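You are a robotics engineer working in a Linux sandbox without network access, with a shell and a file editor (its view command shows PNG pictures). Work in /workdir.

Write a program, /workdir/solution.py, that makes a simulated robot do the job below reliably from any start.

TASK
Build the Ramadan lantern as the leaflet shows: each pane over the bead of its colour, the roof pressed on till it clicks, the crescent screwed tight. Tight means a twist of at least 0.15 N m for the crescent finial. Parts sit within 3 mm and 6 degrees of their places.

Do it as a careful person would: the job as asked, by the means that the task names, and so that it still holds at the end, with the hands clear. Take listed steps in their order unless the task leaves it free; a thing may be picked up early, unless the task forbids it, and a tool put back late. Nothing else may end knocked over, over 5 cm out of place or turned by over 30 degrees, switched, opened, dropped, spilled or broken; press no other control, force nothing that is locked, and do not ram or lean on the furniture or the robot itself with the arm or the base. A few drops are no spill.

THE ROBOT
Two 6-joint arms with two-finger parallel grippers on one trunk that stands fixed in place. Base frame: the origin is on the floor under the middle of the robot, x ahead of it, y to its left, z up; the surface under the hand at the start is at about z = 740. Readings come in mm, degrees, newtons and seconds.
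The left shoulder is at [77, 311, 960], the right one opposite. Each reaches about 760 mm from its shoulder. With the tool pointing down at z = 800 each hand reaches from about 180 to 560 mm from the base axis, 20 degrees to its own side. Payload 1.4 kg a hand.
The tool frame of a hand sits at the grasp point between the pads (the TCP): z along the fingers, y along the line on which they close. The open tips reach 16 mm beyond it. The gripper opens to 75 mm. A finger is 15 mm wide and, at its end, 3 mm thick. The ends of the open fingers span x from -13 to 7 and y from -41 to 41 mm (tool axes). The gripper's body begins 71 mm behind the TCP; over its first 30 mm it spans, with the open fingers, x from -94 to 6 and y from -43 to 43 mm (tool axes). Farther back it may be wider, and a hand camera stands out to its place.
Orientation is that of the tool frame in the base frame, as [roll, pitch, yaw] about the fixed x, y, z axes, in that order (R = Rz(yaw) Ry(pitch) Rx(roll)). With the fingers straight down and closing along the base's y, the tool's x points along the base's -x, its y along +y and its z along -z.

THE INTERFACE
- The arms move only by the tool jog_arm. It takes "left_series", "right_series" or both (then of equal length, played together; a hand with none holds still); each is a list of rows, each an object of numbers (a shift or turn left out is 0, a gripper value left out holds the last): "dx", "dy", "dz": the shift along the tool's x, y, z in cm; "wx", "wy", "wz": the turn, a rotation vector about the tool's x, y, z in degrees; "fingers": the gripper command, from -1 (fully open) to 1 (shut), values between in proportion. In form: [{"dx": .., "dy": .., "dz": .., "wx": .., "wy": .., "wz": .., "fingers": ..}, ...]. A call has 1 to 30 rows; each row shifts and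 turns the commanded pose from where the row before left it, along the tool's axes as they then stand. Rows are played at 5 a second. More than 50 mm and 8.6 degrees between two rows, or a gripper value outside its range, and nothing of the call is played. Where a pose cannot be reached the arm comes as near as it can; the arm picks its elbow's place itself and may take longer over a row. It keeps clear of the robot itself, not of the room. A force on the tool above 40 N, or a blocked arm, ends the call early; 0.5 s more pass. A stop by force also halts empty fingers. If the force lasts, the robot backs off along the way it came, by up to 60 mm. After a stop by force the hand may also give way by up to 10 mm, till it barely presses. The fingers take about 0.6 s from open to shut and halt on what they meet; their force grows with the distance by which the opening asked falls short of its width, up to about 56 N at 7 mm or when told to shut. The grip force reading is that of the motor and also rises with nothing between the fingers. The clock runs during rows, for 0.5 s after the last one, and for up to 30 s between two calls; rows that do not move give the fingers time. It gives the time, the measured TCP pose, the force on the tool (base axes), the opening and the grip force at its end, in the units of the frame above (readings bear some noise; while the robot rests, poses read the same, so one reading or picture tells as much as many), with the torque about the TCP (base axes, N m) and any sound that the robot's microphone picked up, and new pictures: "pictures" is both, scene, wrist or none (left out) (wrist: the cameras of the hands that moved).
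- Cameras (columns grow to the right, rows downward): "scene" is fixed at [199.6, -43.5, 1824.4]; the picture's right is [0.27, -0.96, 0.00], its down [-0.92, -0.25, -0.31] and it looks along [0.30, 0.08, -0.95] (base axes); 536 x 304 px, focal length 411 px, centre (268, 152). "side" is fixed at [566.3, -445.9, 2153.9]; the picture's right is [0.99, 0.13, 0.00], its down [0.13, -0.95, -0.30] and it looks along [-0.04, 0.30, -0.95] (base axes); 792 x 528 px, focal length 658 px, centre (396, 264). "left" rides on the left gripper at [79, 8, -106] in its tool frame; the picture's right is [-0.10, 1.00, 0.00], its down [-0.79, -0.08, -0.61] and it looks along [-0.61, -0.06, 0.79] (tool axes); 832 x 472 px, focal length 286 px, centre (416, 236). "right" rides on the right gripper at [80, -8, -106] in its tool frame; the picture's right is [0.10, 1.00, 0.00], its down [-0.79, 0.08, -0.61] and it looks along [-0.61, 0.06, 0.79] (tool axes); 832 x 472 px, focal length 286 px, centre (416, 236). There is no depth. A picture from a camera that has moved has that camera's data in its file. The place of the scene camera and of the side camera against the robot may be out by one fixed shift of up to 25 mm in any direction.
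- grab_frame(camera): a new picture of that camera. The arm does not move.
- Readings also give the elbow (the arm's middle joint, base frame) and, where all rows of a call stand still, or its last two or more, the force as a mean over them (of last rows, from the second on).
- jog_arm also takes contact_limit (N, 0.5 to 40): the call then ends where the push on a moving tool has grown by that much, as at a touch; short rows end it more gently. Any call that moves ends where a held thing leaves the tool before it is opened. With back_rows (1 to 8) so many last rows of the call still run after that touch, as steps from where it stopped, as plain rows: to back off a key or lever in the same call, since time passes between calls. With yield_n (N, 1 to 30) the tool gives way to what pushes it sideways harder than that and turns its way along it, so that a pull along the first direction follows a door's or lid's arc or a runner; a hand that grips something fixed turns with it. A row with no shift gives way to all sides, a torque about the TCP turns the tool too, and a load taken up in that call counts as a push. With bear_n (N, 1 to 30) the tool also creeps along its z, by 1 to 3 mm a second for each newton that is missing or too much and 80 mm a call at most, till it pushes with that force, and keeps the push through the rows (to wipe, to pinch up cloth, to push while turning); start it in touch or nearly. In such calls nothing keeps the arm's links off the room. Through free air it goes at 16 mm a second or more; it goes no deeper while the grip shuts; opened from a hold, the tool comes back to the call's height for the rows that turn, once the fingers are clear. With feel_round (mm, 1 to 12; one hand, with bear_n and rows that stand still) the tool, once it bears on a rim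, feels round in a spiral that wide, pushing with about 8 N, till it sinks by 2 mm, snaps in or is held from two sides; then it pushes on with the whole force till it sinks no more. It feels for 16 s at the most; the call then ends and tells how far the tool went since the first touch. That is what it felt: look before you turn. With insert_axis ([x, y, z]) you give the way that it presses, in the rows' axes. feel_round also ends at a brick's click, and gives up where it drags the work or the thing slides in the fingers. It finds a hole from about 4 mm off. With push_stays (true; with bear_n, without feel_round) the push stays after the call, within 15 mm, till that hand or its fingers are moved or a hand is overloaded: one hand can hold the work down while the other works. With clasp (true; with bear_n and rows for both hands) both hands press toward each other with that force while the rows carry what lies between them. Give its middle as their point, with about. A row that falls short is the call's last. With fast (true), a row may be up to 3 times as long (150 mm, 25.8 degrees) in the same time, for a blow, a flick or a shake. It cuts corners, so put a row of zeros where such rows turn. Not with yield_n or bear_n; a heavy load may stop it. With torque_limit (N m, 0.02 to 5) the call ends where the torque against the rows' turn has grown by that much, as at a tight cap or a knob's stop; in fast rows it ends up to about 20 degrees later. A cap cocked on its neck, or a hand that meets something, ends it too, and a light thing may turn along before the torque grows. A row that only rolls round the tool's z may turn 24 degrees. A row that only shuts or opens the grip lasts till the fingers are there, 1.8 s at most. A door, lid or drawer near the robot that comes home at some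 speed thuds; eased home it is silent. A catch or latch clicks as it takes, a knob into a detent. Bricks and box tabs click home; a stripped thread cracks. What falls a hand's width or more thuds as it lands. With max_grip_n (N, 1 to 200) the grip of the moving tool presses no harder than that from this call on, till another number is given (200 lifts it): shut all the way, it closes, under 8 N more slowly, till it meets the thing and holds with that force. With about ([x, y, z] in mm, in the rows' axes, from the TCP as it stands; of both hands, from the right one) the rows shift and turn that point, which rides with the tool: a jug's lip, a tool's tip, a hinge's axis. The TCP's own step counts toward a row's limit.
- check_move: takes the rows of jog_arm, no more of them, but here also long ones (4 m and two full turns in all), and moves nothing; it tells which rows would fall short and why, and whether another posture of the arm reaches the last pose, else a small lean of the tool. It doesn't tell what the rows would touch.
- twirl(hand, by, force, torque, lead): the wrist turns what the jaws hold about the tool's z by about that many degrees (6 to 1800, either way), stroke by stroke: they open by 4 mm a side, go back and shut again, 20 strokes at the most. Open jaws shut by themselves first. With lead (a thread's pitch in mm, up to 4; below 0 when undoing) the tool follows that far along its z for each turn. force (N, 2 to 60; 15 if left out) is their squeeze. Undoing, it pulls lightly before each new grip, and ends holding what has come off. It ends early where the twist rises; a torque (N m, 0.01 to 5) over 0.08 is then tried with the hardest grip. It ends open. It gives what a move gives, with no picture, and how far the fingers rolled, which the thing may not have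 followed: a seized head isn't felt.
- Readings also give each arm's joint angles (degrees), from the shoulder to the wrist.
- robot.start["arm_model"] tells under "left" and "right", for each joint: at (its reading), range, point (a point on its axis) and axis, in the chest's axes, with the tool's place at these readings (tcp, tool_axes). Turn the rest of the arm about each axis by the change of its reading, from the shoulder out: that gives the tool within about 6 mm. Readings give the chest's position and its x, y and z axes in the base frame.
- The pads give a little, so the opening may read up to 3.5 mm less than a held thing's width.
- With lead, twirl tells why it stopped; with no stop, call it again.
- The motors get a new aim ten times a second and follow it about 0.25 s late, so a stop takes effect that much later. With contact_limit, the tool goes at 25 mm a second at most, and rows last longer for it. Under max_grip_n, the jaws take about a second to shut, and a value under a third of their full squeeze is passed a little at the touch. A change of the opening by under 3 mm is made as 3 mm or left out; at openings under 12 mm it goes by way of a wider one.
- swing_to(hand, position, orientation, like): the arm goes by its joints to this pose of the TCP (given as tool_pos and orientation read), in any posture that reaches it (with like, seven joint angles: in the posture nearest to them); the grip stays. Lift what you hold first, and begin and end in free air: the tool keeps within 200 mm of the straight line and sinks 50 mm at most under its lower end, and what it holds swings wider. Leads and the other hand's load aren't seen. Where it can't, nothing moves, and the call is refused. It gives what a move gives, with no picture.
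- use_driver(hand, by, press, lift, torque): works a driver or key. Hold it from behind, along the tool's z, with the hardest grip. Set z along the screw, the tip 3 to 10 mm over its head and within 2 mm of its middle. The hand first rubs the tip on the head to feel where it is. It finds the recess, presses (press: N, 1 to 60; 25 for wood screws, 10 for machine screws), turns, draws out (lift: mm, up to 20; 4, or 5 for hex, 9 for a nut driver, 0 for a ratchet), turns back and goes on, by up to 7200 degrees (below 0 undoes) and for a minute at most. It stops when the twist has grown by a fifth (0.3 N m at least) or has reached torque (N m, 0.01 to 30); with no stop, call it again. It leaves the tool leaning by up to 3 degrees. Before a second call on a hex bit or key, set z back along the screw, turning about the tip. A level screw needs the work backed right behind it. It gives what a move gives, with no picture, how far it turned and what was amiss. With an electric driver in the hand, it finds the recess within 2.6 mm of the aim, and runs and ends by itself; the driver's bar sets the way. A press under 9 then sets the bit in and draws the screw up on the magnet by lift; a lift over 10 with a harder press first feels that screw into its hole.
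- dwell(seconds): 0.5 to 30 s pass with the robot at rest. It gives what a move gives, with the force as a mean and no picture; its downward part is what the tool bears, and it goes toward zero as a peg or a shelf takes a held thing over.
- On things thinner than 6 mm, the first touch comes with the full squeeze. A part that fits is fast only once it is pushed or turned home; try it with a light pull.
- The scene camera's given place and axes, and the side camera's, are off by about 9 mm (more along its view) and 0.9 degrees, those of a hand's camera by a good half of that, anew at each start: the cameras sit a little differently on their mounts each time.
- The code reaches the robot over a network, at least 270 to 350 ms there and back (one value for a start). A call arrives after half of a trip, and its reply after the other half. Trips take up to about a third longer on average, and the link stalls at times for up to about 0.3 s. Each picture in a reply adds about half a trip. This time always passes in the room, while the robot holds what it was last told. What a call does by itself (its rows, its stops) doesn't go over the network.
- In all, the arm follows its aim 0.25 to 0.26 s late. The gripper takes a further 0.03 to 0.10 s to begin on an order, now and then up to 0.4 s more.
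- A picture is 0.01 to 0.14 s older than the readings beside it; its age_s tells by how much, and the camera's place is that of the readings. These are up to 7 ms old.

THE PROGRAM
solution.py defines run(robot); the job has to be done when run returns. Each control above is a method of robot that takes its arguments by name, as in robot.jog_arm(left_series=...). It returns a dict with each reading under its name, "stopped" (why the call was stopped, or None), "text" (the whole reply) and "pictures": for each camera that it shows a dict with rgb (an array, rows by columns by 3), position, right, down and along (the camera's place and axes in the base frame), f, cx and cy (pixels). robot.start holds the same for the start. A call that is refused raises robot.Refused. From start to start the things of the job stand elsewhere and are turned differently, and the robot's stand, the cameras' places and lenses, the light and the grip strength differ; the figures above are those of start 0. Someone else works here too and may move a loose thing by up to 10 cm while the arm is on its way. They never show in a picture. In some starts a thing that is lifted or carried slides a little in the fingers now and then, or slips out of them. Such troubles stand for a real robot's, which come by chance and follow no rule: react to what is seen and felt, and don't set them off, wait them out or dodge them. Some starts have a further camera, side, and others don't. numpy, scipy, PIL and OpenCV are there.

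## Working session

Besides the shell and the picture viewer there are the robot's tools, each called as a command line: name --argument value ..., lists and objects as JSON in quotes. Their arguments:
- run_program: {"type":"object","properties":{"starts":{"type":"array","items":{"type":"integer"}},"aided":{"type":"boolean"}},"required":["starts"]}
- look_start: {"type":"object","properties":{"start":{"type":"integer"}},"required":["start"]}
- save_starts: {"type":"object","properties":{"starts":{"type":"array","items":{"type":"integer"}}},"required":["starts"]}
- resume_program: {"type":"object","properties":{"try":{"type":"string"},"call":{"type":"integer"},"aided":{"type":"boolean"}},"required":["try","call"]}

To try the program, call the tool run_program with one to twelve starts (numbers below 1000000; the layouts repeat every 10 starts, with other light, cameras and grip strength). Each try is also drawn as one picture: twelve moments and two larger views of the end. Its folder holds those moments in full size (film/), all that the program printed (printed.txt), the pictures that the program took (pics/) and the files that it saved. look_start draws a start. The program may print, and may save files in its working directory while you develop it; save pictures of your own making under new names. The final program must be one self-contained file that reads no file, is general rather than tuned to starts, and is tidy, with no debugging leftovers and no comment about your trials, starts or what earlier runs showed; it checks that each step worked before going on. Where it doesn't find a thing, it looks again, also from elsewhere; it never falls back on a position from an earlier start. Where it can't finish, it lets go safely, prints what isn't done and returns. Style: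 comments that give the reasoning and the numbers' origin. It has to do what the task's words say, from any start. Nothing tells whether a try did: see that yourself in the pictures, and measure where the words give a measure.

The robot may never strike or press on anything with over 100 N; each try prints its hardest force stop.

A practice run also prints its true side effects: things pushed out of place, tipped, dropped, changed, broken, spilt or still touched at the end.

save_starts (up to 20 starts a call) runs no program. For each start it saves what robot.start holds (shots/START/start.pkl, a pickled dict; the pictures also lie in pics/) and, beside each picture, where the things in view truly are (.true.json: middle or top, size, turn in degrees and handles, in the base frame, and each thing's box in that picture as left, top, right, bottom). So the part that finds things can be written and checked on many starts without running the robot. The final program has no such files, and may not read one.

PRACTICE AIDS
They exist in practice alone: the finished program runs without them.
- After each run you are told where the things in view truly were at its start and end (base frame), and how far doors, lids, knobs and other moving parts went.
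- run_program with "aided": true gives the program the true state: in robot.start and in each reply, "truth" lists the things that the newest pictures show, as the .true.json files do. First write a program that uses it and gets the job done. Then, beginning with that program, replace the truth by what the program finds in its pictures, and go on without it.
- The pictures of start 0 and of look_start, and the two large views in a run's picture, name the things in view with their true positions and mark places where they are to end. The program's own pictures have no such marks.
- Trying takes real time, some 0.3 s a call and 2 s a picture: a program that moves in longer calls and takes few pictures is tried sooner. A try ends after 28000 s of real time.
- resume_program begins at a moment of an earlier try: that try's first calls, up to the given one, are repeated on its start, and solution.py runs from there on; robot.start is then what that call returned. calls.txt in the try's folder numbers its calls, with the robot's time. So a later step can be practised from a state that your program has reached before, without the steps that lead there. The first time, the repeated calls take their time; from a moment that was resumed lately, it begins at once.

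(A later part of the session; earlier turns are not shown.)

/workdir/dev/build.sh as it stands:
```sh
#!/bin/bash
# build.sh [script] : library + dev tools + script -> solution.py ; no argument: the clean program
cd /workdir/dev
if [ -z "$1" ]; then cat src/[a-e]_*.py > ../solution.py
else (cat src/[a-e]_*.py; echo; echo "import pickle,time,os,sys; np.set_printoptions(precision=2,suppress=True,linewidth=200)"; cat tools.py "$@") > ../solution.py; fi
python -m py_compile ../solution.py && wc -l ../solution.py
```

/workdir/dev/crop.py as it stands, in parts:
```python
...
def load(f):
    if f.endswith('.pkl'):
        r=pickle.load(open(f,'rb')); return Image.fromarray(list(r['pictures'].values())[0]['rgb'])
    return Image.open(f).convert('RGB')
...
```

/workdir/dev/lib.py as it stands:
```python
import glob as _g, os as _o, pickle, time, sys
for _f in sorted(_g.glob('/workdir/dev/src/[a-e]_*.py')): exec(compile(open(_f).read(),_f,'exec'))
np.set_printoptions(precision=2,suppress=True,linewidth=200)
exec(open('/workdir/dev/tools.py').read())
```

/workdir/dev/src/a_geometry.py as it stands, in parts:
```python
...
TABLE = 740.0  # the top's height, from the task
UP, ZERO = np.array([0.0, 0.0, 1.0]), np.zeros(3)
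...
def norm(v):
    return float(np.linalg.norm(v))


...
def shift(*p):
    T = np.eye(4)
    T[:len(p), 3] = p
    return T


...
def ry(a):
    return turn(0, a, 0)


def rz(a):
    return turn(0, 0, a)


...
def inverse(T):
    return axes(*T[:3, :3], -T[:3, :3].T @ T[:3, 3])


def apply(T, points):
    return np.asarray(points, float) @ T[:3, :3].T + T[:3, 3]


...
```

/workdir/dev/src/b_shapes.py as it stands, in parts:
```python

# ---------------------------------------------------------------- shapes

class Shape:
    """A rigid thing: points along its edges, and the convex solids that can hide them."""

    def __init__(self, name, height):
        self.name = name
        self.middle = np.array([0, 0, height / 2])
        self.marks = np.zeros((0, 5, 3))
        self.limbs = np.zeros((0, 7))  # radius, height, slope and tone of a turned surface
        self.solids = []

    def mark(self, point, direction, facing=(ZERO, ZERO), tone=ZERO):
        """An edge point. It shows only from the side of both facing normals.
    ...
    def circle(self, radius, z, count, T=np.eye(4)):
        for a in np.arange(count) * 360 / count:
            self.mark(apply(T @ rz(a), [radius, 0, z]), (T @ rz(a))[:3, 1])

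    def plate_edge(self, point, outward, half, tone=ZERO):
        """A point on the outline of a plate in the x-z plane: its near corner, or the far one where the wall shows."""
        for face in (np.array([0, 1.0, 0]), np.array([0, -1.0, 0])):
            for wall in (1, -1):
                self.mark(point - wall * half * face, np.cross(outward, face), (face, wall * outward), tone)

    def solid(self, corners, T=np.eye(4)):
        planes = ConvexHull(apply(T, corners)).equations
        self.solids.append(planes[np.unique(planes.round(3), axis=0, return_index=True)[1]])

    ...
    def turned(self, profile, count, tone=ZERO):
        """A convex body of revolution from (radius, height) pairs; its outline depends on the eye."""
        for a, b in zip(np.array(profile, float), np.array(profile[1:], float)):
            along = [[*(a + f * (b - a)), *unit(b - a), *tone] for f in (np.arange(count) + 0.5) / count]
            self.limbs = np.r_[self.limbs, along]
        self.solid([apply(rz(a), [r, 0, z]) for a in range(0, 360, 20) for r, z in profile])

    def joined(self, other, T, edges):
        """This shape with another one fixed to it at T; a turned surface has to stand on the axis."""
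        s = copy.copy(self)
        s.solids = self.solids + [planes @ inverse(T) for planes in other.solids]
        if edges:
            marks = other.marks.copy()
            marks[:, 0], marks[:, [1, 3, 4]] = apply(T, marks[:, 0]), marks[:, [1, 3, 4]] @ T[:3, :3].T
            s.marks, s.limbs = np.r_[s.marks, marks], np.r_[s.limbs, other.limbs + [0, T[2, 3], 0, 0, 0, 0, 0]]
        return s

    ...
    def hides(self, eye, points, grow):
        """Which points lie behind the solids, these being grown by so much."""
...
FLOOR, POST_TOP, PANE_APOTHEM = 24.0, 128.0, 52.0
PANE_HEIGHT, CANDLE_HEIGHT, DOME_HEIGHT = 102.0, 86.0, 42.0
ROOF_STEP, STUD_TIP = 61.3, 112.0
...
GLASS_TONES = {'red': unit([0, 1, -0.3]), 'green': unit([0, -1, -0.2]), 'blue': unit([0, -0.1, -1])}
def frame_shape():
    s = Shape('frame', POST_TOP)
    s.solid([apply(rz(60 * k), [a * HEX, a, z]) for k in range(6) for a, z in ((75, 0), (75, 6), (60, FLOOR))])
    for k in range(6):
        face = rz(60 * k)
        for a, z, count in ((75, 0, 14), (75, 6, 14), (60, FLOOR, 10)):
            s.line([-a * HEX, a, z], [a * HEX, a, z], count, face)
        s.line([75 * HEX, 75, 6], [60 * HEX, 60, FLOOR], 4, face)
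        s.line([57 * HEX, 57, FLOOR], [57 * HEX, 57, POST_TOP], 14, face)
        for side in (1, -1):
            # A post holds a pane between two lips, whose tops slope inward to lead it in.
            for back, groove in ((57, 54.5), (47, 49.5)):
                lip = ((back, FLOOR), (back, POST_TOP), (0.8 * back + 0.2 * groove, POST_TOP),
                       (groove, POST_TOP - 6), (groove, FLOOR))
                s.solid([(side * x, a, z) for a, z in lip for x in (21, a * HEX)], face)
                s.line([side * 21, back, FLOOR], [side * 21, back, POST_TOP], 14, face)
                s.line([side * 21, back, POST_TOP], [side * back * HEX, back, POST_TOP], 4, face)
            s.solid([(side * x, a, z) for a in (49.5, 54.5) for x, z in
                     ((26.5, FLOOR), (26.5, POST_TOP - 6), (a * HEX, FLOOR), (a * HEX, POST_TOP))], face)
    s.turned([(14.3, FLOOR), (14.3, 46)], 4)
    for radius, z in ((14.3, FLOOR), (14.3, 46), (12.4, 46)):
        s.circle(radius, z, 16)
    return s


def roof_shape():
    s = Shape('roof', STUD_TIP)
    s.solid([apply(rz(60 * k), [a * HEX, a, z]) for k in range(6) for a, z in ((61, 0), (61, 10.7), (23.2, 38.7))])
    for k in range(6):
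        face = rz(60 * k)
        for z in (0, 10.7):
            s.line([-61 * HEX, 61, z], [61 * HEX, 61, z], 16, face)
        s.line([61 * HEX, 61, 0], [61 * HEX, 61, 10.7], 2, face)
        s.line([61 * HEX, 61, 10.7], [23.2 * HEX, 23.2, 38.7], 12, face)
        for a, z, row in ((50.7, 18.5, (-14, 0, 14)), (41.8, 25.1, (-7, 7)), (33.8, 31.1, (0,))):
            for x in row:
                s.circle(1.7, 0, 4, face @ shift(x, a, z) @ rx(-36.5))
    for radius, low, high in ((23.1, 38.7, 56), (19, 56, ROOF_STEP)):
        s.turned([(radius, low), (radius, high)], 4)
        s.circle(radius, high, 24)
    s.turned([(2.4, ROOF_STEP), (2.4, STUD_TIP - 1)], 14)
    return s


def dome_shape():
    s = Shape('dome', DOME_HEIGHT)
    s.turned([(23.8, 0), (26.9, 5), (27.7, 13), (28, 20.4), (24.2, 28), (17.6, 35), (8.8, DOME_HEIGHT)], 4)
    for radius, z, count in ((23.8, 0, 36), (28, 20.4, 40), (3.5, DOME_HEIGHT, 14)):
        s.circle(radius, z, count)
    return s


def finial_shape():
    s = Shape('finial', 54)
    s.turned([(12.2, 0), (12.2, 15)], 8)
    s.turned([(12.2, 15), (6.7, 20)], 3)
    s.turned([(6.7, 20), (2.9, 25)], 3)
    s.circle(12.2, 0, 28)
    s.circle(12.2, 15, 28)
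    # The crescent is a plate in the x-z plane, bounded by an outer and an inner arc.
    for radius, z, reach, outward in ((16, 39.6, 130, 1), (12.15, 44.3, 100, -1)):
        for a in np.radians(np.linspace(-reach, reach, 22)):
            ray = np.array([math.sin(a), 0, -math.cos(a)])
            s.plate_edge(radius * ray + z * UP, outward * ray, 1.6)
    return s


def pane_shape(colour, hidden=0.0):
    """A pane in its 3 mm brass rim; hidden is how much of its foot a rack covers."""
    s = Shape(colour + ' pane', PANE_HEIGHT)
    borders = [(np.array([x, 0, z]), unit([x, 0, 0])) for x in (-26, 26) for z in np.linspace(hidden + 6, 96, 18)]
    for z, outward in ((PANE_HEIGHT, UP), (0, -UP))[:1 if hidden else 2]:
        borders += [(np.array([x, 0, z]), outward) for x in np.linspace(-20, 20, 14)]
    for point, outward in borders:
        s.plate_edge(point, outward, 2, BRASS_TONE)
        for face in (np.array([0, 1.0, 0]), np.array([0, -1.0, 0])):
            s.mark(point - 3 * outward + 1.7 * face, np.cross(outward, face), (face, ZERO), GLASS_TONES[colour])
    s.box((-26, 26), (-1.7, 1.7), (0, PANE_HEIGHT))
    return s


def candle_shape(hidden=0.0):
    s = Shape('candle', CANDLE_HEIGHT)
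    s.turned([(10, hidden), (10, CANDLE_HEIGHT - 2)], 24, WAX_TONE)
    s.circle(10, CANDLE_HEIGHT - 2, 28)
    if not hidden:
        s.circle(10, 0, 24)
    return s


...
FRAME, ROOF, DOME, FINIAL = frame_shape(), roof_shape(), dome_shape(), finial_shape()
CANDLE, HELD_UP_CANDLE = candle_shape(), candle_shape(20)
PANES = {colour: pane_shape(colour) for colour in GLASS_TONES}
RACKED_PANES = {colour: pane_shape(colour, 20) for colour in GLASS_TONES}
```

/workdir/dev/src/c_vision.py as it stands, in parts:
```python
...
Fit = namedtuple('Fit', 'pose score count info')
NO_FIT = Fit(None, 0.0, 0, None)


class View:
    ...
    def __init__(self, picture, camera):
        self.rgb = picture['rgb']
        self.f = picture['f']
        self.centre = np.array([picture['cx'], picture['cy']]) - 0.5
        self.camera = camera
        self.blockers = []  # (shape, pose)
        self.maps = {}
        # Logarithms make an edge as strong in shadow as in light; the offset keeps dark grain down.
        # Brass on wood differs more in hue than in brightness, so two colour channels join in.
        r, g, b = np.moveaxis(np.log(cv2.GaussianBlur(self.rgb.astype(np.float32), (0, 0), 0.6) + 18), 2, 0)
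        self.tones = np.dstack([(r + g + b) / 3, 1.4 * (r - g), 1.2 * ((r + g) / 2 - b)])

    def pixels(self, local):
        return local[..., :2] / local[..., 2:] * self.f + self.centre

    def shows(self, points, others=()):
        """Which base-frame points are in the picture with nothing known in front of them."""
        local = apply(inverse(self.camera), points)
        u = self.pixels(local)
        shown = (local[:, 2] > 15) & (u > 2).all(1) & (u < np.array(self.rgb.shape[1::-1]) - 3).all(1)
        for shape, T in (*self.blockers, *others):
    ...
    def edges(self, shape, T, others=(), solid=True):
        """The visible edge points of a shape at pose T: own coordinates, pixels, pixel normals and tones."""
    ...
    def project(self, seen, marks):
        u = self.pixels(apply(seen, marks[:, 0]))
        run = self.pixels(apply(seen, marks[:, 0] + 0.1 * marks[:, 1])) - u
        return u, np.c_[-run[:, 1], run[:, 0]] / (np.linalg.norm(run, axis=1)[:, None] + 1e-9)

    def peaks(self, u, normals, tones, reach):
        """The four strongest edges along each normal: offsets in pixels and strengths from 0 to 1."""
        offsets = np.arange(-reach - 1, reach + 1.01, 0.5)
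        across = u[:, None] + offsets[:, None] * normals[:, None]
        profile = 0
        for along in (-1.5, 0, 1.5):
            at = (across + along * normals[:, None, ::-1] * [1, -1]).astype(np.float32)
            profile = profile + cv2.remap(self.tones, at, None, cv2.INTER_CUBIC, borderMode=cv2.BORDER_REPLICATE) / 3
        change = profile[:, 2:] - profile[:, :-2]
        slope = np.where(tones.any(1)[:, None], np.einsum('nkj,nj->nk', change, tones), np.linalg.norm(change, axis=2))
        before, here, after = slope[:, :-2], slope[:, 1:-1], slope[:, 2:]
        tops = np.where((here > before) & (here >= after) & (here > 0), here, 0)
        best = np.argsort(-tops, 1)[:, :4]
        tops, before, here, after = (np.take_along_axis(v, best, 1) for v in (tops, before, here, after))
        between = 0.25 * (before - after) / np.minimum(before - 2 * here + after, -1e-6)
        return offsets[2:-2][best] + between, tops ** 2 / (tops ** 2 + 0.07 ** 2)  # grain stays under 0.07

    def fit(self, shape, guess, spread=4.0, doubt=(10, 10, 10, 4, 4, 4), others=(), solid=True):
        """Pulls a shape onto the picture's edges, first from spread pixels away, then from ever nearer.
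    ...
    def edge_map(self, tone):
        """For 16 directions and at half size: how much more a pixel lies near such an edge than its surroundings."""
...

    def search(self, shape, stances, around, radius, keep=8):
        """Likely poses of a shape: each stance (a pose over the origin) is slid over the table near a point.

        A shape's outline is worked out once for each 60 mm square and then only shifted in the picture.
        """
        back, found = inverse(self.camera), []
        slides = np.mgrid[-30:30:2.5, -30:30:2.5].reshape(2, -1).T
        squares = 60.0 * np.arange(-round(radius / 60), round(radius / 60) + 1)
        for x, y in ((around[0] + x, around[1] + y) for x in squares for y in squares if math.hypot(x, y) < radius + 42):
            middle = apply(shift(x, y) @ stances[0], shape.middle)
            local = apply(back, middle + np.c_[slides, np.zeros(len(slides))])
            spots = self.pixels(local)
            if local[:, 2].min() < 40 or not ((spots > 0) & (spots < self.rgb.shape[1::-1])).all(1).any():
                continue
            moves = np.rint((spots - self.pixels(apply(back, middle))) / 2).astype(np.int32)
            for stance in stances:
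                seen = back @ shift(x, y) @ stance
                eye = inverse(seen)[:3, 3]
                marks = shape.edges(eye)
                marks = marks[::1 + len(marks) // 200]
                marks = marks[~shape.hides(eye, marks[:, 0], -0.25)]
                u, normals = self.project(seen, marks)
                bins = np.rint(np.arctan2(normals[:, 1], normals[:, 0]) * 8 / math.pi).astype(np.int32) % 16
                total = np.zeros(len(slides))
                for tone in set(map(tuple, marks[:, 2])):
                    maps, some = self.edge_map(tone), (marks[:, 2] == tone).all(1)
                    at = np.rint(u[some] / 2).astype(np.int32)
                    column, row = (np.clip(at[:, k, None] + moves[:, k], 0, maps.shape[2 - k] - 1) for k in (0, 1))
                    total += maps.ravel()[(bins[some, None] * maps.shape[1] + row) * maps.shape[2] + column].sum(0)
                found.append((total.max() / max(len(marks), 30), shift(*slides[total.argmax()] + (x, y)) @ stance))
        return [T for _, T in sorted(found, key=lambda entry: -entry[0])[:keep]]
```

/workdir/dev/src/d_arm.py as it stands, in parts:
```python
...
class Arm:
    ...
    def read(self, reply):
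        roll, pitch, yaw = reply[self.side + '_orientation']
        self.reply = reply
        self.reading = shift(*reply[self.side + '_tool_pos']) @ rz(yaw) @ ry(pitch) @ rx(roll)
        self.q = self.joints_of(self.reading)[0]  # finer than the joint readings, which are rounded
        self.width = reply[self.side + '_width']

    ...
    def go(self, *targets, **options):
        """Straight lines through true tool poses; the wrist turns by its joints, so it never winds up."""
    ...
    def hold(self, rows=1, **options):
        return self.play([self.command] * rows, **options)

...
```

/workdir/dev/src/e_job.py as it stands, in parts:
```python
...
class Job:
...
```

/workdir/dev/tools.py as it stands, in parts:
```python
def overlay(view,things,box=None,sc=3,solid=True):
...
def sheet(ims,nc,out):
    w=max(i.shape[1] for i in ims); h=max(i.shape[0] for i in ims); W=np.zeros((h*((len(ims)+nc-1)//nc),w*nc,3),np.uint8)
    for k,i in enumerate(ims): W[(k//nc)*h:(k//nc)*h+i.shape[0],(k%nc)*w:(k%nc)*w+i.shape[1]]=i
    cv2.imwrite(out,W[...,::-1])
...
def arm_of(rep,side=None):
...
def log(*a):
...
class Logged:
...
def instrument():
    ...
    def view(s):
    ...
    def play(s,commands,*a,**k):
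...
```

View /workdir/pics/m.png

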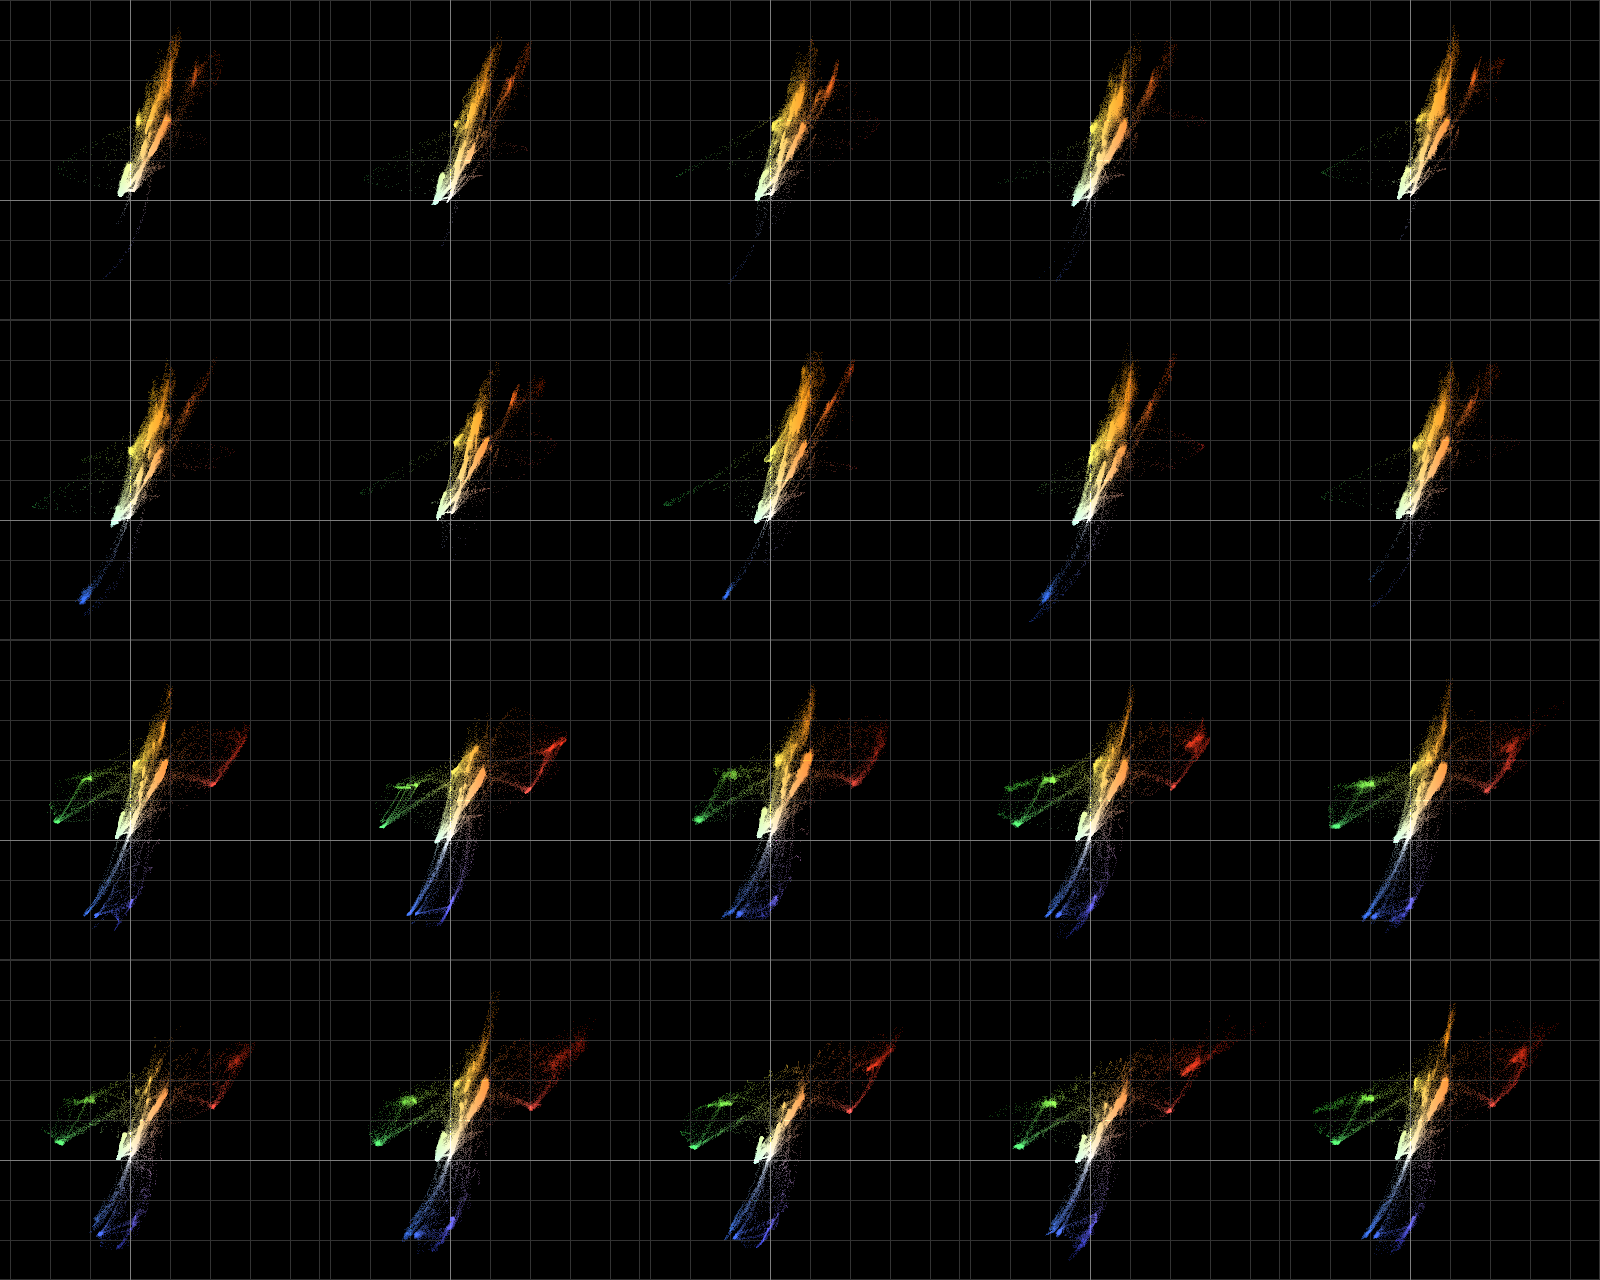

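```bash
cd /workdir/dev && cp -r src src_v1 && python - <<'E'
import re
p='src/b_shapes.py'; s=open(p).read()
s=s.replace('''    """A rigid thing: points along its edges, and the convex solids that can hide them."""''','''    """A rigid thing: points along its edges, spots of known colour, and the convex solids that can hide them."""''')
s=s.replace('''        self.solids = []

''','''        self.spots = np.zeros((0, 4))  # a point on the surface and its place in PAINTS
        self.solids = []

''',1)
s=s.replace('''    def solid(self, corners''','''    def paint(self, name, points, around=1):
        """Spots of one colour, repeated so many times round the axis."""
        for a in np.arange(around) * 360 / around:
            self.spots = np.r_[self.spots, np.c_[apply(rz(a), points), [PAINTS.index(name)] * len(points)]]

    def solid(self, corners''',1)
s=s.replace('''        s.solids = self.solids + [planes @ inverse(T) for planes in other.solids]
''','''        s.solids = self.solids + [planes @ inverse(T) for planes in other.solids]
        s.spots = np.r_[self.spots, np.c_[apply(T, other.spots[:, :3]), other.spots[:, 3]]]
''')
s=s.replace('''# ---------------------------------------------------------------- shapes

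''','''# ---------------------------------------------------------------- shapes

GLASS = ('red', 'green', 'blue')  # in the leaflet's order
PAINTS = (*GLASS, 'brass', 'copper', 'wax')


''')
s=s.replace('''        s.circle(radius, z, 16)
    return s
''','''        s.circle(radius, z, 16)
    s.paint('brass', [(-22, 68, 15), (22, 68, 15), (0, 32, FLOOR), (25, 57, 60), (-25, 57, 100)], 6)
    return s
''')
s=s.replace('''    s.turned([(2.4, ROOF_STEP), (2.4, STUD_TIP - 1)], 14)
''','''    s.turned([(2.4, ROOF_STEP), (2.4, STUD_TIP - 1)], 14)
    s.paint('brass', [(-22, 56, 15), (22, 56, 15), (0, 28, 36), (0, 23.1, 48)], 6)
''')
s=s.replace('''        s.circle(radius, z, count)
    return s


def finial''','''        s.circle(radius, z, count)
    s.paint('copper', [(27.7, 0, 12), (24.2, 0, 28), (14, 0, 38)], 10)
    return s


def finial''')
s=s.replace('''            s.plate_edge(radius * ray + z * UP, outward * ray, 1.6)
''','''            s.plate_edge(radius * ray + z * UP, outward * ray, 1.6)
    s.paint('brass', [(12.2, 0, 4), (12.2, 0, 11), (8, 0, 19)], 6)
    s.paint('brass', [(0, 0, 28), (6, 0, 29), (11, 0, 33)], 2)
''')
s=s.replace('''(0, PANE_HEIGHT))
''','''(0, PANE_HEIGHT))
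    s.paint(colour, [(x, 1.7, z) for x in (-17, 0, 17) for z in np.linspace(hidden + 10, 93, 5)], 2)
''')
s=s.replace('''    if not hidden:
        s.circle(10, 0, 24)
''','''    s.paint('wax', [(10, 0, z) for z in np.linspace(hidden + 8, 78, 5)], 6)
    if not hidden:
        s.circle(10, 0, 24)
''')
s=s.replace("for colour in GLASS_TONES}","for colour in GLASS}")
open(p,'w').write(s)

p='src/c_vision.py'; s=open(p).read()
s=s.replace('''1.2 * ((r + g) / 2 - b)])
''','''1.2 * ((r + g) / 2 - b)])
        # Ratios of the channels hardly change with the light. The bounds lie midway between the materials;
        # wood, at up to 0.5 in redness and 0.45 of its yellowness, falls between brass and copper.
        r, g, b = np.moveaxis(np.log(cv2.GaussianBlur(self.rgb.astype(np.float32), (0, 0), 1.0) + 4), 2, 0)
        red, yellow = r - g, (r + g) / 2 - b
        self.paints = np.array([(red > 0.6) & (red > 0.75 * yellow), red < -0.33, yellow < -0.35,
                                (yellow > 0.85) & (red > -0.1) & (red < 0.37 * yellow),
                                (red > 0.57) & (red > 0.42 * yellow) & (red < 0.75 * yellow),
                                (abs(red - 0.08) < 0.15) & (abs(yellow - 0.25) < 0.35) & (g > 3.7)])
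''')
s=s.replace('''    def peaks(self''','''    def colours(self, shape, T, others=()):
        """For each spot of a shape that is in view: whether the picture has its colour there."""
        spots = shape.spots[self.shows(apply(T, shape.spots[:, :3]), others)]
        seen = inverse(self.camera) @ T
        spots = spots[~shape.hides(inverse(seen)[:3, 3], spots[:, :3], -0.25)]
        column, row = np.rint(self.pixels(apply(seen, spots[:, :3]))).astype(int).T
        return self.paints[spots[:, 3].astype(int), row, column]

    def share(self, shape, T, others=()):
        matches = self.colours(shape, T, others)
        return matches.sum() / max(len(matches), 4)

    def peaks(self''')
i=s.index('    def search(self')
s=s[:i]+'''    def search(self, shape, stances, around, radius, keep=8):
        """Likely poses of a shape: each stance (a pose with its middle over the origin) is slid over the table.

        Its outline is worked out once for each 60 mm square that has its colour, then only shifted in the picture.
        """
        back, found = inverse(self.camera), []
        slides = np.mgrid[-30:30:2.5, -30:30:2.5].reshape(2, -1).T
        squares = 60.0 * np.arange(-round(radius / 60), round(radius / 60) + 1)
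        paint = np.pad(self.paints[int(shape.spots[0, 3]), 2:-2, 2:-2], 2)[::2, ::2]

        def gather(maps, layers, u, moves):
            at = np.rint(u / 2).astype(np.int32)
            column, row = (np.clip(at[:, k, None] + moves[:, k], 0, maps.shape[-1 - k] - 1) for k in (0, 1))
            return maps.ravel()[(layers * maps.shape[-2] + row) * maps.shape[-1] + column].sum(0)

        for x, y in ((around[0] + x, around[1] + y) for x in squares for y in squares if math.hypot(x, y) < radius + 42):
            middle = apply(shift(x, y) @ stances[0], shape.middle)
            local = apply(back, middle + np.c_[slides, np.zeros(len(slides))])
            if local[:, 2].min() < 40:
                continue
            moves = np.rint((self.pixels(local) - self.pixels(apply(back, middle))) / 2).astype(np.int32)
            free = None
            for stance in stances:
                seen = back @ shift(x, y) @ stance
                eye, spots = inverse(seen)[:3, 3], shape.spots[shape.spots[:, 3] == shape.spots[0, 3], :3]
                spots = spots[~shape.hides(eye, spots, -0.25)]
                painted = gather(paint, 0, self.pixels(apply(seen, spots)), moves) / max(len(spots), 4)
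                if painted.max() < 0.35:
                    continue
                if free is None:
                    free = self.shows(apply(self.camera, local)) & (apply(self.camera, local)[:, 0] < FAR_EDGE)
                if not free.any():
                    break
                marks = shape.edges(eye)
                marks = marks[::1 + len(marks) // 200]
                marks = marks[~shape.hides(eye, marks[:, 0], -0.25)]
                u, normals = self.project(seen, marks)
                bins = np.rint(np.arctan2(normals[:, 1], normals[:, 0]) * 8 / math.pi).astype(np.int32)[:, None] % 16
                total = 0
                for tone in set(map(tuple, marks[:, 2])):
                    some = (marks[:, 2] == tone).all(1)
                    total = total + gather(self.edge_map(tone), bins[some], u[some], moves)
                total = free * (total / max(len(marks), 30) + 0.1) * np.minimum(painted, 0.7)
                found.append((total.max(), shift(*slides[total.argmax()] + (x, y)) @ stance))
        return [T for _, T in sorted(found, key=lambda entry: -entry[0])[:keep]]
'''
s=s.replace("NO_FIT = Fit(None, 0.0, 0, None)\n","NO_FIT = Fit(None, 0.0, 0, None)\nFAR_EDGE = 690  # beyond this x the arms take nothing, and the leaflet's drawings and the groceries begin\n")
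open(p,'w').write(s)
E
cat > a4.py <<'E'
from lib import *
def stances(shape,height,tilts,rolls,yaws,pivot):
    out=[]
    for t in tilts:
        for r in rolls:
            for y in yaws:
                T=rz(y)@ry(t)@rz(r); m=apply(T,shape.middle); out.append(shift(-m[0],-m[1],height-apply(T,[0,0,pivot])[2])@T)
    return out
J={'finial':(FINIAL,stances(FINIAL,TABLE+19,(90,115),(0,60,90,120),range(0,360,20),12),2,(500,-400),220,(8,8,8,25,25,35)),
'dome':(DOME,stances(DOME,TABLE+8,(0,),(0,),(0,),0),2,(500,-400),220,(8,8,8,20,20,1)),
'roof':(ROOF,stances(ROOF,TABLE+12,(0,),(0,),range(0,60,8),0),1,(480,-330),220,(15,15,15,8,8,8)),
'candle':(HELD_UP_CANDLE,stances(CANDLE,TABLE+12,(0,),(0,),(0,),0),6,(480,300),220,(8,8,8,4,4,1)),
'red':(RACKED_PANES['red'],stances(CANDLE,TABLE+12,(0,),(0,),range(0,180,12),0),6,(480,300),220,(8,8,8,4,4,8)),
'green':(RACKED_PANES['green'],stances(CANDLE,TABLE+12,(0,),(0,),range(0,180,12),0),6,(480,300),220,(8,8,8,4,4,8)),
'blue':(RACKED_PANES['blue'],stances(CANDLE,TABLE+12,(0,),(0,),range(0,180,12),0),6,(480,300),220,(8,8,8,4,4,8)),
'frame':(FRAME,stances(FRAME,TABLE,(0,),(0,),range(0,60,6),0),0,(480,-60),200,(20,20,20,5,5,6))}
ims=[]
for name in sys.argv[1:]:
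  shape,S,i,c,rad,doubt=J[name]
  for s in range(110,120):
    tr,data=pickle.load(open('../runs/021_start%d/data.pkl'%s,'rb'))
    side,m,rep=data[i]; a=arm_of(rep,side); a.mount=m; v=a.view(); t=time.time()
    C=v.search(shape,S,c,rad,12); t1=time.time()
    F=[v.fit(shape,T,5,doubt) for T in C]; F=[f for f in F if f.pose is not None]
    F.sort(key=lambda f:-f.score*min(v.share(shape,f.pose),.7)); D=[]
    for f in F:
        if all(norm(apply(f.pose,shape.middle)-apply(g.pose,shape.middle))>30 for g in D): D.append(f)
    TT=[np.array(t['centre']) for t in list(rep['truth'])+tr if name in t['name'] and 'board' not in t['name']]
    print(name,s,'%.1f %.1f'%(t1-t,time.time()-t1),' | '.join('%.2f %.2f n%d d%.0f'%(f.score,v.share(shape,f.pose),f.count,min(norm(apply(f.pose,shape.middle)-p) for p in TT)) for f in D[:4]))
    if D and name=='finial': ims.append(overlay(v,[(shape,D[0].pose)],sc=4))
if ims: sheet(ims,5,'../pics/m.png')
E
python a4.py frame roof dome finial candle red green blue
```

```text
frame 110 1.4 0.6 0.75 0.56 n544 d8 | 0.46 0.60 n486 d44
frame 111 1.5 0.7 0.74 0.71 n543 d47 | 0.44 0.75 n455 d58
frame 112 1.4 0.6 0.87 0.65 n475 d18 | 0.58 0.76 n429 d83 | 0.50 0.75 n419 d43
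frame 113 1.2 0.7 0.89 0.65 n498 d2 | 0.62 0.59 n530 d64
frame 114 1.4 0.7 0.86 0.76 n430 d16 | 0.59 0.72 n402 d59
frame 115 1.3 0.7 0.88 0.65 n605 d23 | 0.43 0.82 n481 d58 | 0.39 0.62 n478 d38
frame 116 1.2 0.6 0.89 0.76 n443 d20 | 0.62 0.75 n420 d76
frame 117 1.1 0.7 0.33 0.71 n448 d47 | 0.32 0.37 n580 d53
frame 118 1.3 0.7 0.86 0.46 n464 d13 | 0.40 0.44 n498 d58
frame 119 1.5 0.7 0.86 0.67 n558 d4 | 0.50 0.81 n456 d42 | 0.47 0.50 n401 d78
roof 110 0.5 0.3 0.86 0.88 n379 d8
roof 111 0.6 0.3 0.91 0.71 n379 d25 | 0.31 0.67 n366 d134 | 0.29 0.56 n401 d111
roof 112 0.6 0.3 0.95 0.72 n390 d16
roof 113 0.6 0.3 0.58 0.71 n304 d10 | 0.45 0.88 n385 d444 | 0.41 0.65 n353 d26
roof 114 0.6 0.3 0.94 1.00 n326 d7 | 0.41 0.75 n384 d247 | 0.34 0.83 n377 d39 | 0.38 0.59 n380 d260
roof 115 0.6 0.3 0.93 0.79 n421 d15 | 0.49 0.88 n379 d298 | 0.41 0.65 n399 d276
roof 116 0.6 0.2 0.93 1.00 n357 d12 | 0.32 0.72 n388 d38
roof 117 0.7 0.3 0.91 0.61 n406 d7
roof 118 0.7 0.3 0.92 0.79 n408 d10 | 0.42 0.78 n381 d250 | 0.39 0.78 n390 d222
roof 119 0.6 0.3 0.94 0.78 n384 d6 | 0.54 0.88 n369 d224
dome 110 0.4 0.0 0.81 0.54 n93 d26 | 0.35 0.25 n93 d39
dome 111 0.4 0.0 0.65 0.56 n73 d34
dome 112 0.3 0.0 0.92 0.56 n70 d21
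dome 113 0.4 0.0 0.94 0.62 n93 d16
dome 114 0.4 0.0 0.95 0.58 n92 d9
dome 115 0.4 0.0 0.86 0.47 n103 d33 | 0.40 0.37 n102 d56 | 0.40 0.20 n102 d9
dome 116 0.4 0.0 0.97 0.58 n93 d17 | 0.18 0.30 n100 d23
dome 117 0.4 0.0 0.97 0.58 n93 d12 | 0.28 0.30 n102 d54
dome 118 0.3 0.0 0.93 0.52 n102 d15
dome 119 0.4 0.1 0.98 0.61 n102 d11 | 0.38 0.25 n92 d46
finial 110 4.0 0.1 0.81 0.73 n113 d11 | 0.61 0.75 n79 d277 | 0.57 0.73 n99 d282
finial 111 3.5 0.2 0.83 0.80 n100 d25 | 0.74 0.86 n76 d263
finial 112 3.9 0.1 0.92 0.81 n103 d25
finial 113 3.4 0.1 0.73 0.80 n113 d181 | 0.73 1.00 n78 d192 | 0.66 1.00 n109 d162 | 0.58 0.78 n78 d184
finial 114 3.1 0.2 0.64 0.56 n77 d36 | 0.45 0.90 n74 d127
finial 115 4.6 0.1 0.96 0.87 n112 d24 | 0.78 1.00 n75 d187 | 0.42 0.67 n98 d359
finial 116 3.7 0.1 0.92 0.78 n108 d14
finial 117 4.1 0.1 0.95 0.88 n104 d9 | 0.79 0.71 n74 d176
finial 118 3.9 0.1 0.83 0.72 n101 d23 | 0.75 0.78 n75 d98
finial 119 4.4 0.1 0.90 0.67 n111 d5 | 0.77 0.70 n79 d221 | 0.66 0.87 n109 d207 | 0.62 0.89 n98 d282
candle 110 0.6 0.1 0.98 1.00 n76 d11 | 0.50 0.65 n76 d47 | 0.57 0.40 n76 d244 | 0.36 0.33 n76 d202
candle 111 0.6 0.1 0.99 1.00 n76 d5 | 0.92 1.00 n18 d263 | 0.56 0.53 n76 d288 | 0.62 0.33 n37 d223
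candle 112 0.5 0.1 0.97 1.00 n76 d14 | 0.52 0.55 n76 d55 | 0.53 0.53 n76 d174 | 0.34 0.47 n68 d234
candle 113 0.5 0.1 0.87 0.87 n76 d9 | 0.73 0.75 n16 d284 | 0.42 0.47 n76 d219 | 0.30 0.47 n47 d275
candle 114 0.5 0.1 0.96 1.00 n76 d6 | 0.72 1.00 n39 d276 | 0.52 0.56 n32 d216 | 0.53 0.40 n76 d297
candle 115 0.5 0.1 0.88 0.80 n76 d10 | 0.93 0.60 n15 d207 | 0.88 0.55 n24 d176 | 0.40 0.40 n76 d177
candle 116 0.5 0.1 0.94 1.00 n76 d10 | 0.44 0.70 n76 d41 | 0.60 0.33 n76 d238 | 0.46 0.40 n76 d163
candle 117 0.5 0.1 0.85 1.00 n76 d5 | 0.73 0.50 n76 d159 | 0.47 0.40 n76 d300 | 0.28 0.60 n76 d241
candle 118 0.5 0.1 0.82 1.00 n76 d9 | 0.29 0.61 n57 d277 | 0.54 0.27 n76 d311 | 0.71 0.20 n76 d106
candle 119 0.5 0.1 0.99 0.90 n76 d2 | 0.53 0.47 n76 d299 | 0.69 0.27 n76 d141 | 0.32 0.40 n76 d38
red 110 0.4 0.1 0.93 1.00 n74 d15 | 0.72 0.60 n100 d31
red 111 0.4 0.1 0.99 1.00 n100 d12 | 0.96 0.87 n100 d11
red 112 0.5 0.1 0.89 1.00 n100 d13 | 0.74 0.60 n100 d28
red 113 0.4 0.1 0.96 1.00 n100 d16 | 0.92 1.00 n100 d10 | 0.52 0.64 n83 d49
red 114 0.4 0.1 0.93 0.80 n100 d12 | 0.91 1.00 n100 d7
red 115 0.4 0.1 0.95 1.00 n78 d8 | 0.90 0.87 n100 d13
red 116 0.4 0.1 0.93 1.00 n100 d15 | 0.87 0.80 n100 d22
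red 117 0.4 0.1 0.97 1.00 n100 d11 | 0.90 1.00 n100 d5 | 0.45 0.60 n100 d41
red 118 0.4 0.1 0.96 1.00 n100 d11 | 0.95 1.00 n100 d10 | 0.36 0.80 n100 d32
red 119 0.4 0.1 0.93 1.00 n100 d5 | 0.93 1.00 n100 d8
green 110 0.5 0.2 0.86 1.00 n36 d44 | 0.82 1.00 n100 d20 | 0.88 0.60 n100 d64 | 0.73 0.92 n52 d13
green 111 0.5 0.1 0.96 0.92 n66 d11 | 0.81 1.00 n48 d42 | 0.90 0.53 n100 d11
green 112 0.5 0.1 0.71 0.80 n100 d20 | 0.36 0.80 n100 d53 | 0.56 0.22 n47 d24
green 113 0.4 0.1 0.99 1.00 n48 d23
green 114 0.5 0.1 0.94 0.75 n34 d10 | 0.80 0.73 n100 d7 | 0.96 0.40 n100 d65
green 115 0.4 0.1 0.82 1.00 n100 d15
green 116 0.5 0.1 0.91 0.93 n100 d32 | 0.75 0.93 n100 d12
green 117 0.4 0.1 1.00 1.00 n64 d16
green 118 0.4 0.1 0.97 1.00 n56 d16 | 0.75 0.57 n71 d54
green 119 0.5 0.1 0.99 1.00 n67 d11 | 0.51 0.71 n86 d20
blue 110 0.5 0.1 0.98 1.00 n100 d14 | 0.80 0.90 n35 d30 | 0.62 0.80 n100 d43
blue 111 0.5 0.1 1.00 1.00 n100 d10 | 0.96 0.80 n95 d6
blue 112 0.4 0.1 0.92 1.00 n73 d20 | 0.83 0.73 n100 d24
blue 113 0.4 0.1 0.95 1.00 n79 d19 | 0.93 0.80 n100 d16
blue 114 0.5 0.1 1.00 1.00 n100 d8 | 0.97 0.87 n100 d6 | 0.68 0.73 n89 d39
blue 115 0.5 0.1 0.83 1.00 n88 d10 | 0.82 0.87 n100 d10
blue 116 0.5 0.1 0.95 1.00 n100 d16 | 0.89 0.80 n62 d19 | 0.52 0.40 n100 d55
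blue 117 0.4 0.1 0.91 1.00 n100 d12 | 0.91 0.73 n100 d8
blue 118 0.5 0.1 0.98 1.00 n100 d16 | 0.95 0.73 n100 d14 | 0.59 0.67 n100 d41
blue 119 0.4 0.1 0.99 1.00 n100 d9 | 0.98 1.00 n100 d5 | 0.57 0.15 n100 d30
```

View /workdir/pics/m.png

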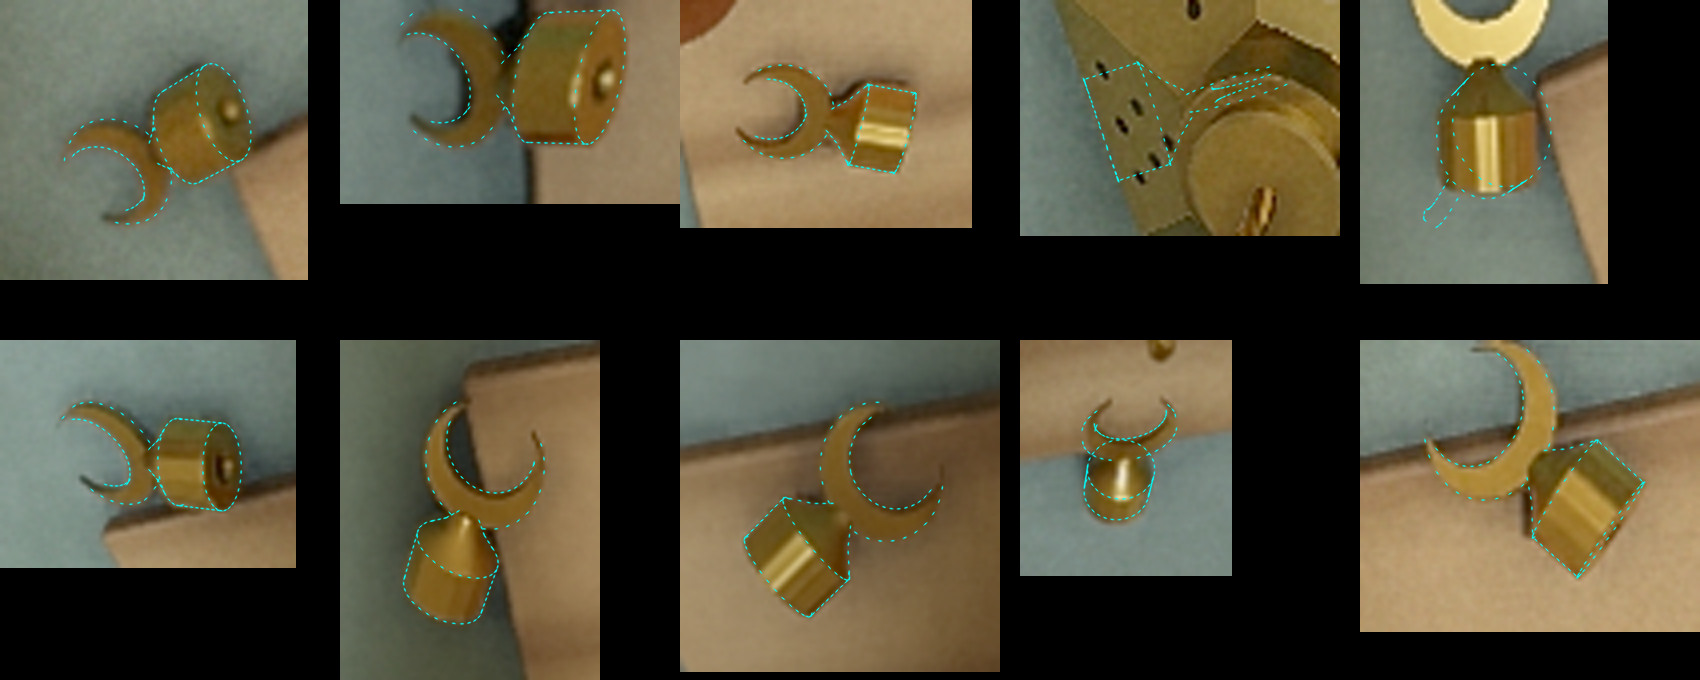

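```bash
cd /workdir/dev && cat > x_step.py <<'E'
def run(robot):
    instrument(); R=Logged(robot); job=Job(R); a=job.left; out=[]
    for T in (shift(290,0,975)@rz(-40)@ry(155),shift(300,30,975)@rz(60)@ry(155)):
        a.go(T); rng=np.random.default_rng(1)
        seq=[.15]*10+[-.15]*16+[.3]*8+[-.6]*4+[.05]*0
        for i,d in enumerate(seq):
            a.play(list(np.linspace(a.command,a.command+d*np.array([1,1,-1,0,0,0]),4)[1:])); out.append((a.command,a.q))
        a.robot.dwell(seconds=3); a.hold(); out.append((a.command,a.q))
    pickle.dump(out,open('steps.pkl','wb'))
E
./build.sh x_step.py
```

```text
1039 ../solution.py
```

run_program --starts '[103,104]' --aided true

```text
start 103: the program crashed; ended at 67 s after 41 calls; force stops 0; side effects: none; picture: runs/022_start103/film.png
truly, at the start (base frame, mm): lantern frame middle [564.0, -31.0, 804.0], turned -11.0 degrees; tall wax candle middle [406.0, 275.0, 795.0], turned -80.0 degrees; red pane middle [470.0, 286.0, 803.0], turned -80.0 degrees; green pane middle [457.0, 361.0, 803.0], turned -80.0 degrees; blue pane middle [483.0, 212.0, 803.0], turned -80.0 degrees; red pane middle [529.0, 374.0, 803.0], turned -80.0 degrees; green pane middle [555.0, 224.0, 803.0], turned -80.0 degrees; blue pane middle [542.0, 299.0, 803.0], turned -80.0 degrees; copper dome middle [515.0, -321.0, 773.0], turned -173.0 degrees; lantern roof middle [401.0, -477.0, 803.0], turned -64.0 degrees; crescent finial middle [378.0, -323.0, 753.0], turned 56.0 degrees; pane board middle [475.0, 287.0, 756.0], turned -80.0 degrees; roof board middle [485.0, -346.0, 746.0], turned -84.0 degrees
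truly, at the end (base frame, mm): lantern frame middle [564.0, -31.0, 804.0], turned -11.0 degrees; tall wax candle middle [406.0, 275.0, 795.0], turned -80.0 degrees; red pane middle [470.0, 286.0, 803.0], turned -80.0 degrees; green pane middle [457.0, 361.0, 803.0], turned -80.0 degrees; blue pane middle [483.0, 212.0, 803.0], turned -80.0 degrees; red pane middle [529.0, 374.0, 803.0], turned -80.0 degrees; green pane middle [555.0, 224.0, 803.0], turned -80.0 degrees; blue pane middle [542.0, 299.0, 803.0], turned -80.0 degrees; copper dome middle [515.0, -321.0, 773.0], turned -173.0 degrees; lantern roof middle [401.0, -477.0, 803.0], turned -64.0 degrees; crescent finial middle [378.0, -323.0, 753.0], turned 56.0 degrees; pane board middle [475.0, 287.0, 756.0], turned -80.0 degrees; roof board middle [485.0, -346.0, 746.0], turned -84.0 degrees
#1 TEXT left hand out of reach, approached as far as the arm can: row 14 (row 14: the arm would meet the other arm; short by 8.0 mm and 1.0 degrees)
Traceback (most recent call last):
  File "solution.py", line 1034, in run
    a.go(T); rng=np.random.default_rng(1)
    ~~~~^^^
  File "solution.py", line 670, in go
    raise Failed('a pose is out of reach')
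<run_path>.Failed: a pose is out of reach

start 104: the program crashed; ended at 65 s after 41 calls; force stops 0; side effects: none; picture: runs/022_start104/film.png
truly, at the start (base frame, mm): lantern frame middle [516.0, -16.0, 804.0], turned 88.0 degrees; tall wax candle middle [412.0, 324.0, 795.0], turned -85.0 degrees; red pane middle [477.0, 330.0, 803.0], turned -85.0 degrees; green pane middle [470.0, 406.0, 803.0], turned -85.0 degrees; blue pane middle [483.0, 254.0, 803.0], turned -85.0 degrees; red pane middle [543.0, 412.0, 803.0], turned -85.0 degrees; green pane middle [556.0, 261.0, 803.0], turned -85.0 degrees; blue pane middle [549.0, 336.0, 803.0], turned -85.0 degrees; copper dome middle [518.0, -421.0, 773.0], turned -132.0 degrees; lantern roof middle [396.0, -270.0, 808.0], turned -59.0 degrees; crescent finial middle [384.0, -438.0, 749.0], turned -109.0 degrees; roof board middle [485.0, -300.0, 746.0], turned -90.0 degrees; pane board middle [482.0, 331.0, 756.0], turned -85.0 degrees
truly, at the end (base frame, mm): lantern frame middle [516.0, -16.0, 804.0], turned 88.0 degrees; tall wax candle middle [412.0, 324.0, 795.0], turned -85.0 degrees; red pane middle [477.0, 330.0, 803.0], turned -85.0 degrees; green pane middle [470.0, 406.0, 803.0], turned -85.0 degrees; blue pane middle [483.0, 254.0, 803.0], turned -85.0 degrees; red pane middle [543.0, 412.0, 803.0], turned -85.0 degrees; green pane middle [556.0, 261.0, 803.0], turned -85.0 degrees; blue pane middle [549.0, 336.0, 803.0], turned -85.0 degrees; copper dome middle [518.0, -421.0, 773.0], turned -132.0 degrees; lantern roof middle [396.0, -270.0, 808.0], turned -59.0 degrees; crescent finial middle [384.0, -438.0, 749.0], turned -109.0 degrees; roof board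 middle [485.0, -300.0, 746.0], turned -90.0 degrees
Traceback (most recent call last):
  File "solution.py", line 1034, in run
    a.go(T); rng=np.random.default_rng(1)
    ~~~~^^^
  File "solution.py", line 670, in go
    raise Failed('a pose is out of reach')
<run_path>.Failed: a pose is out of reach
```

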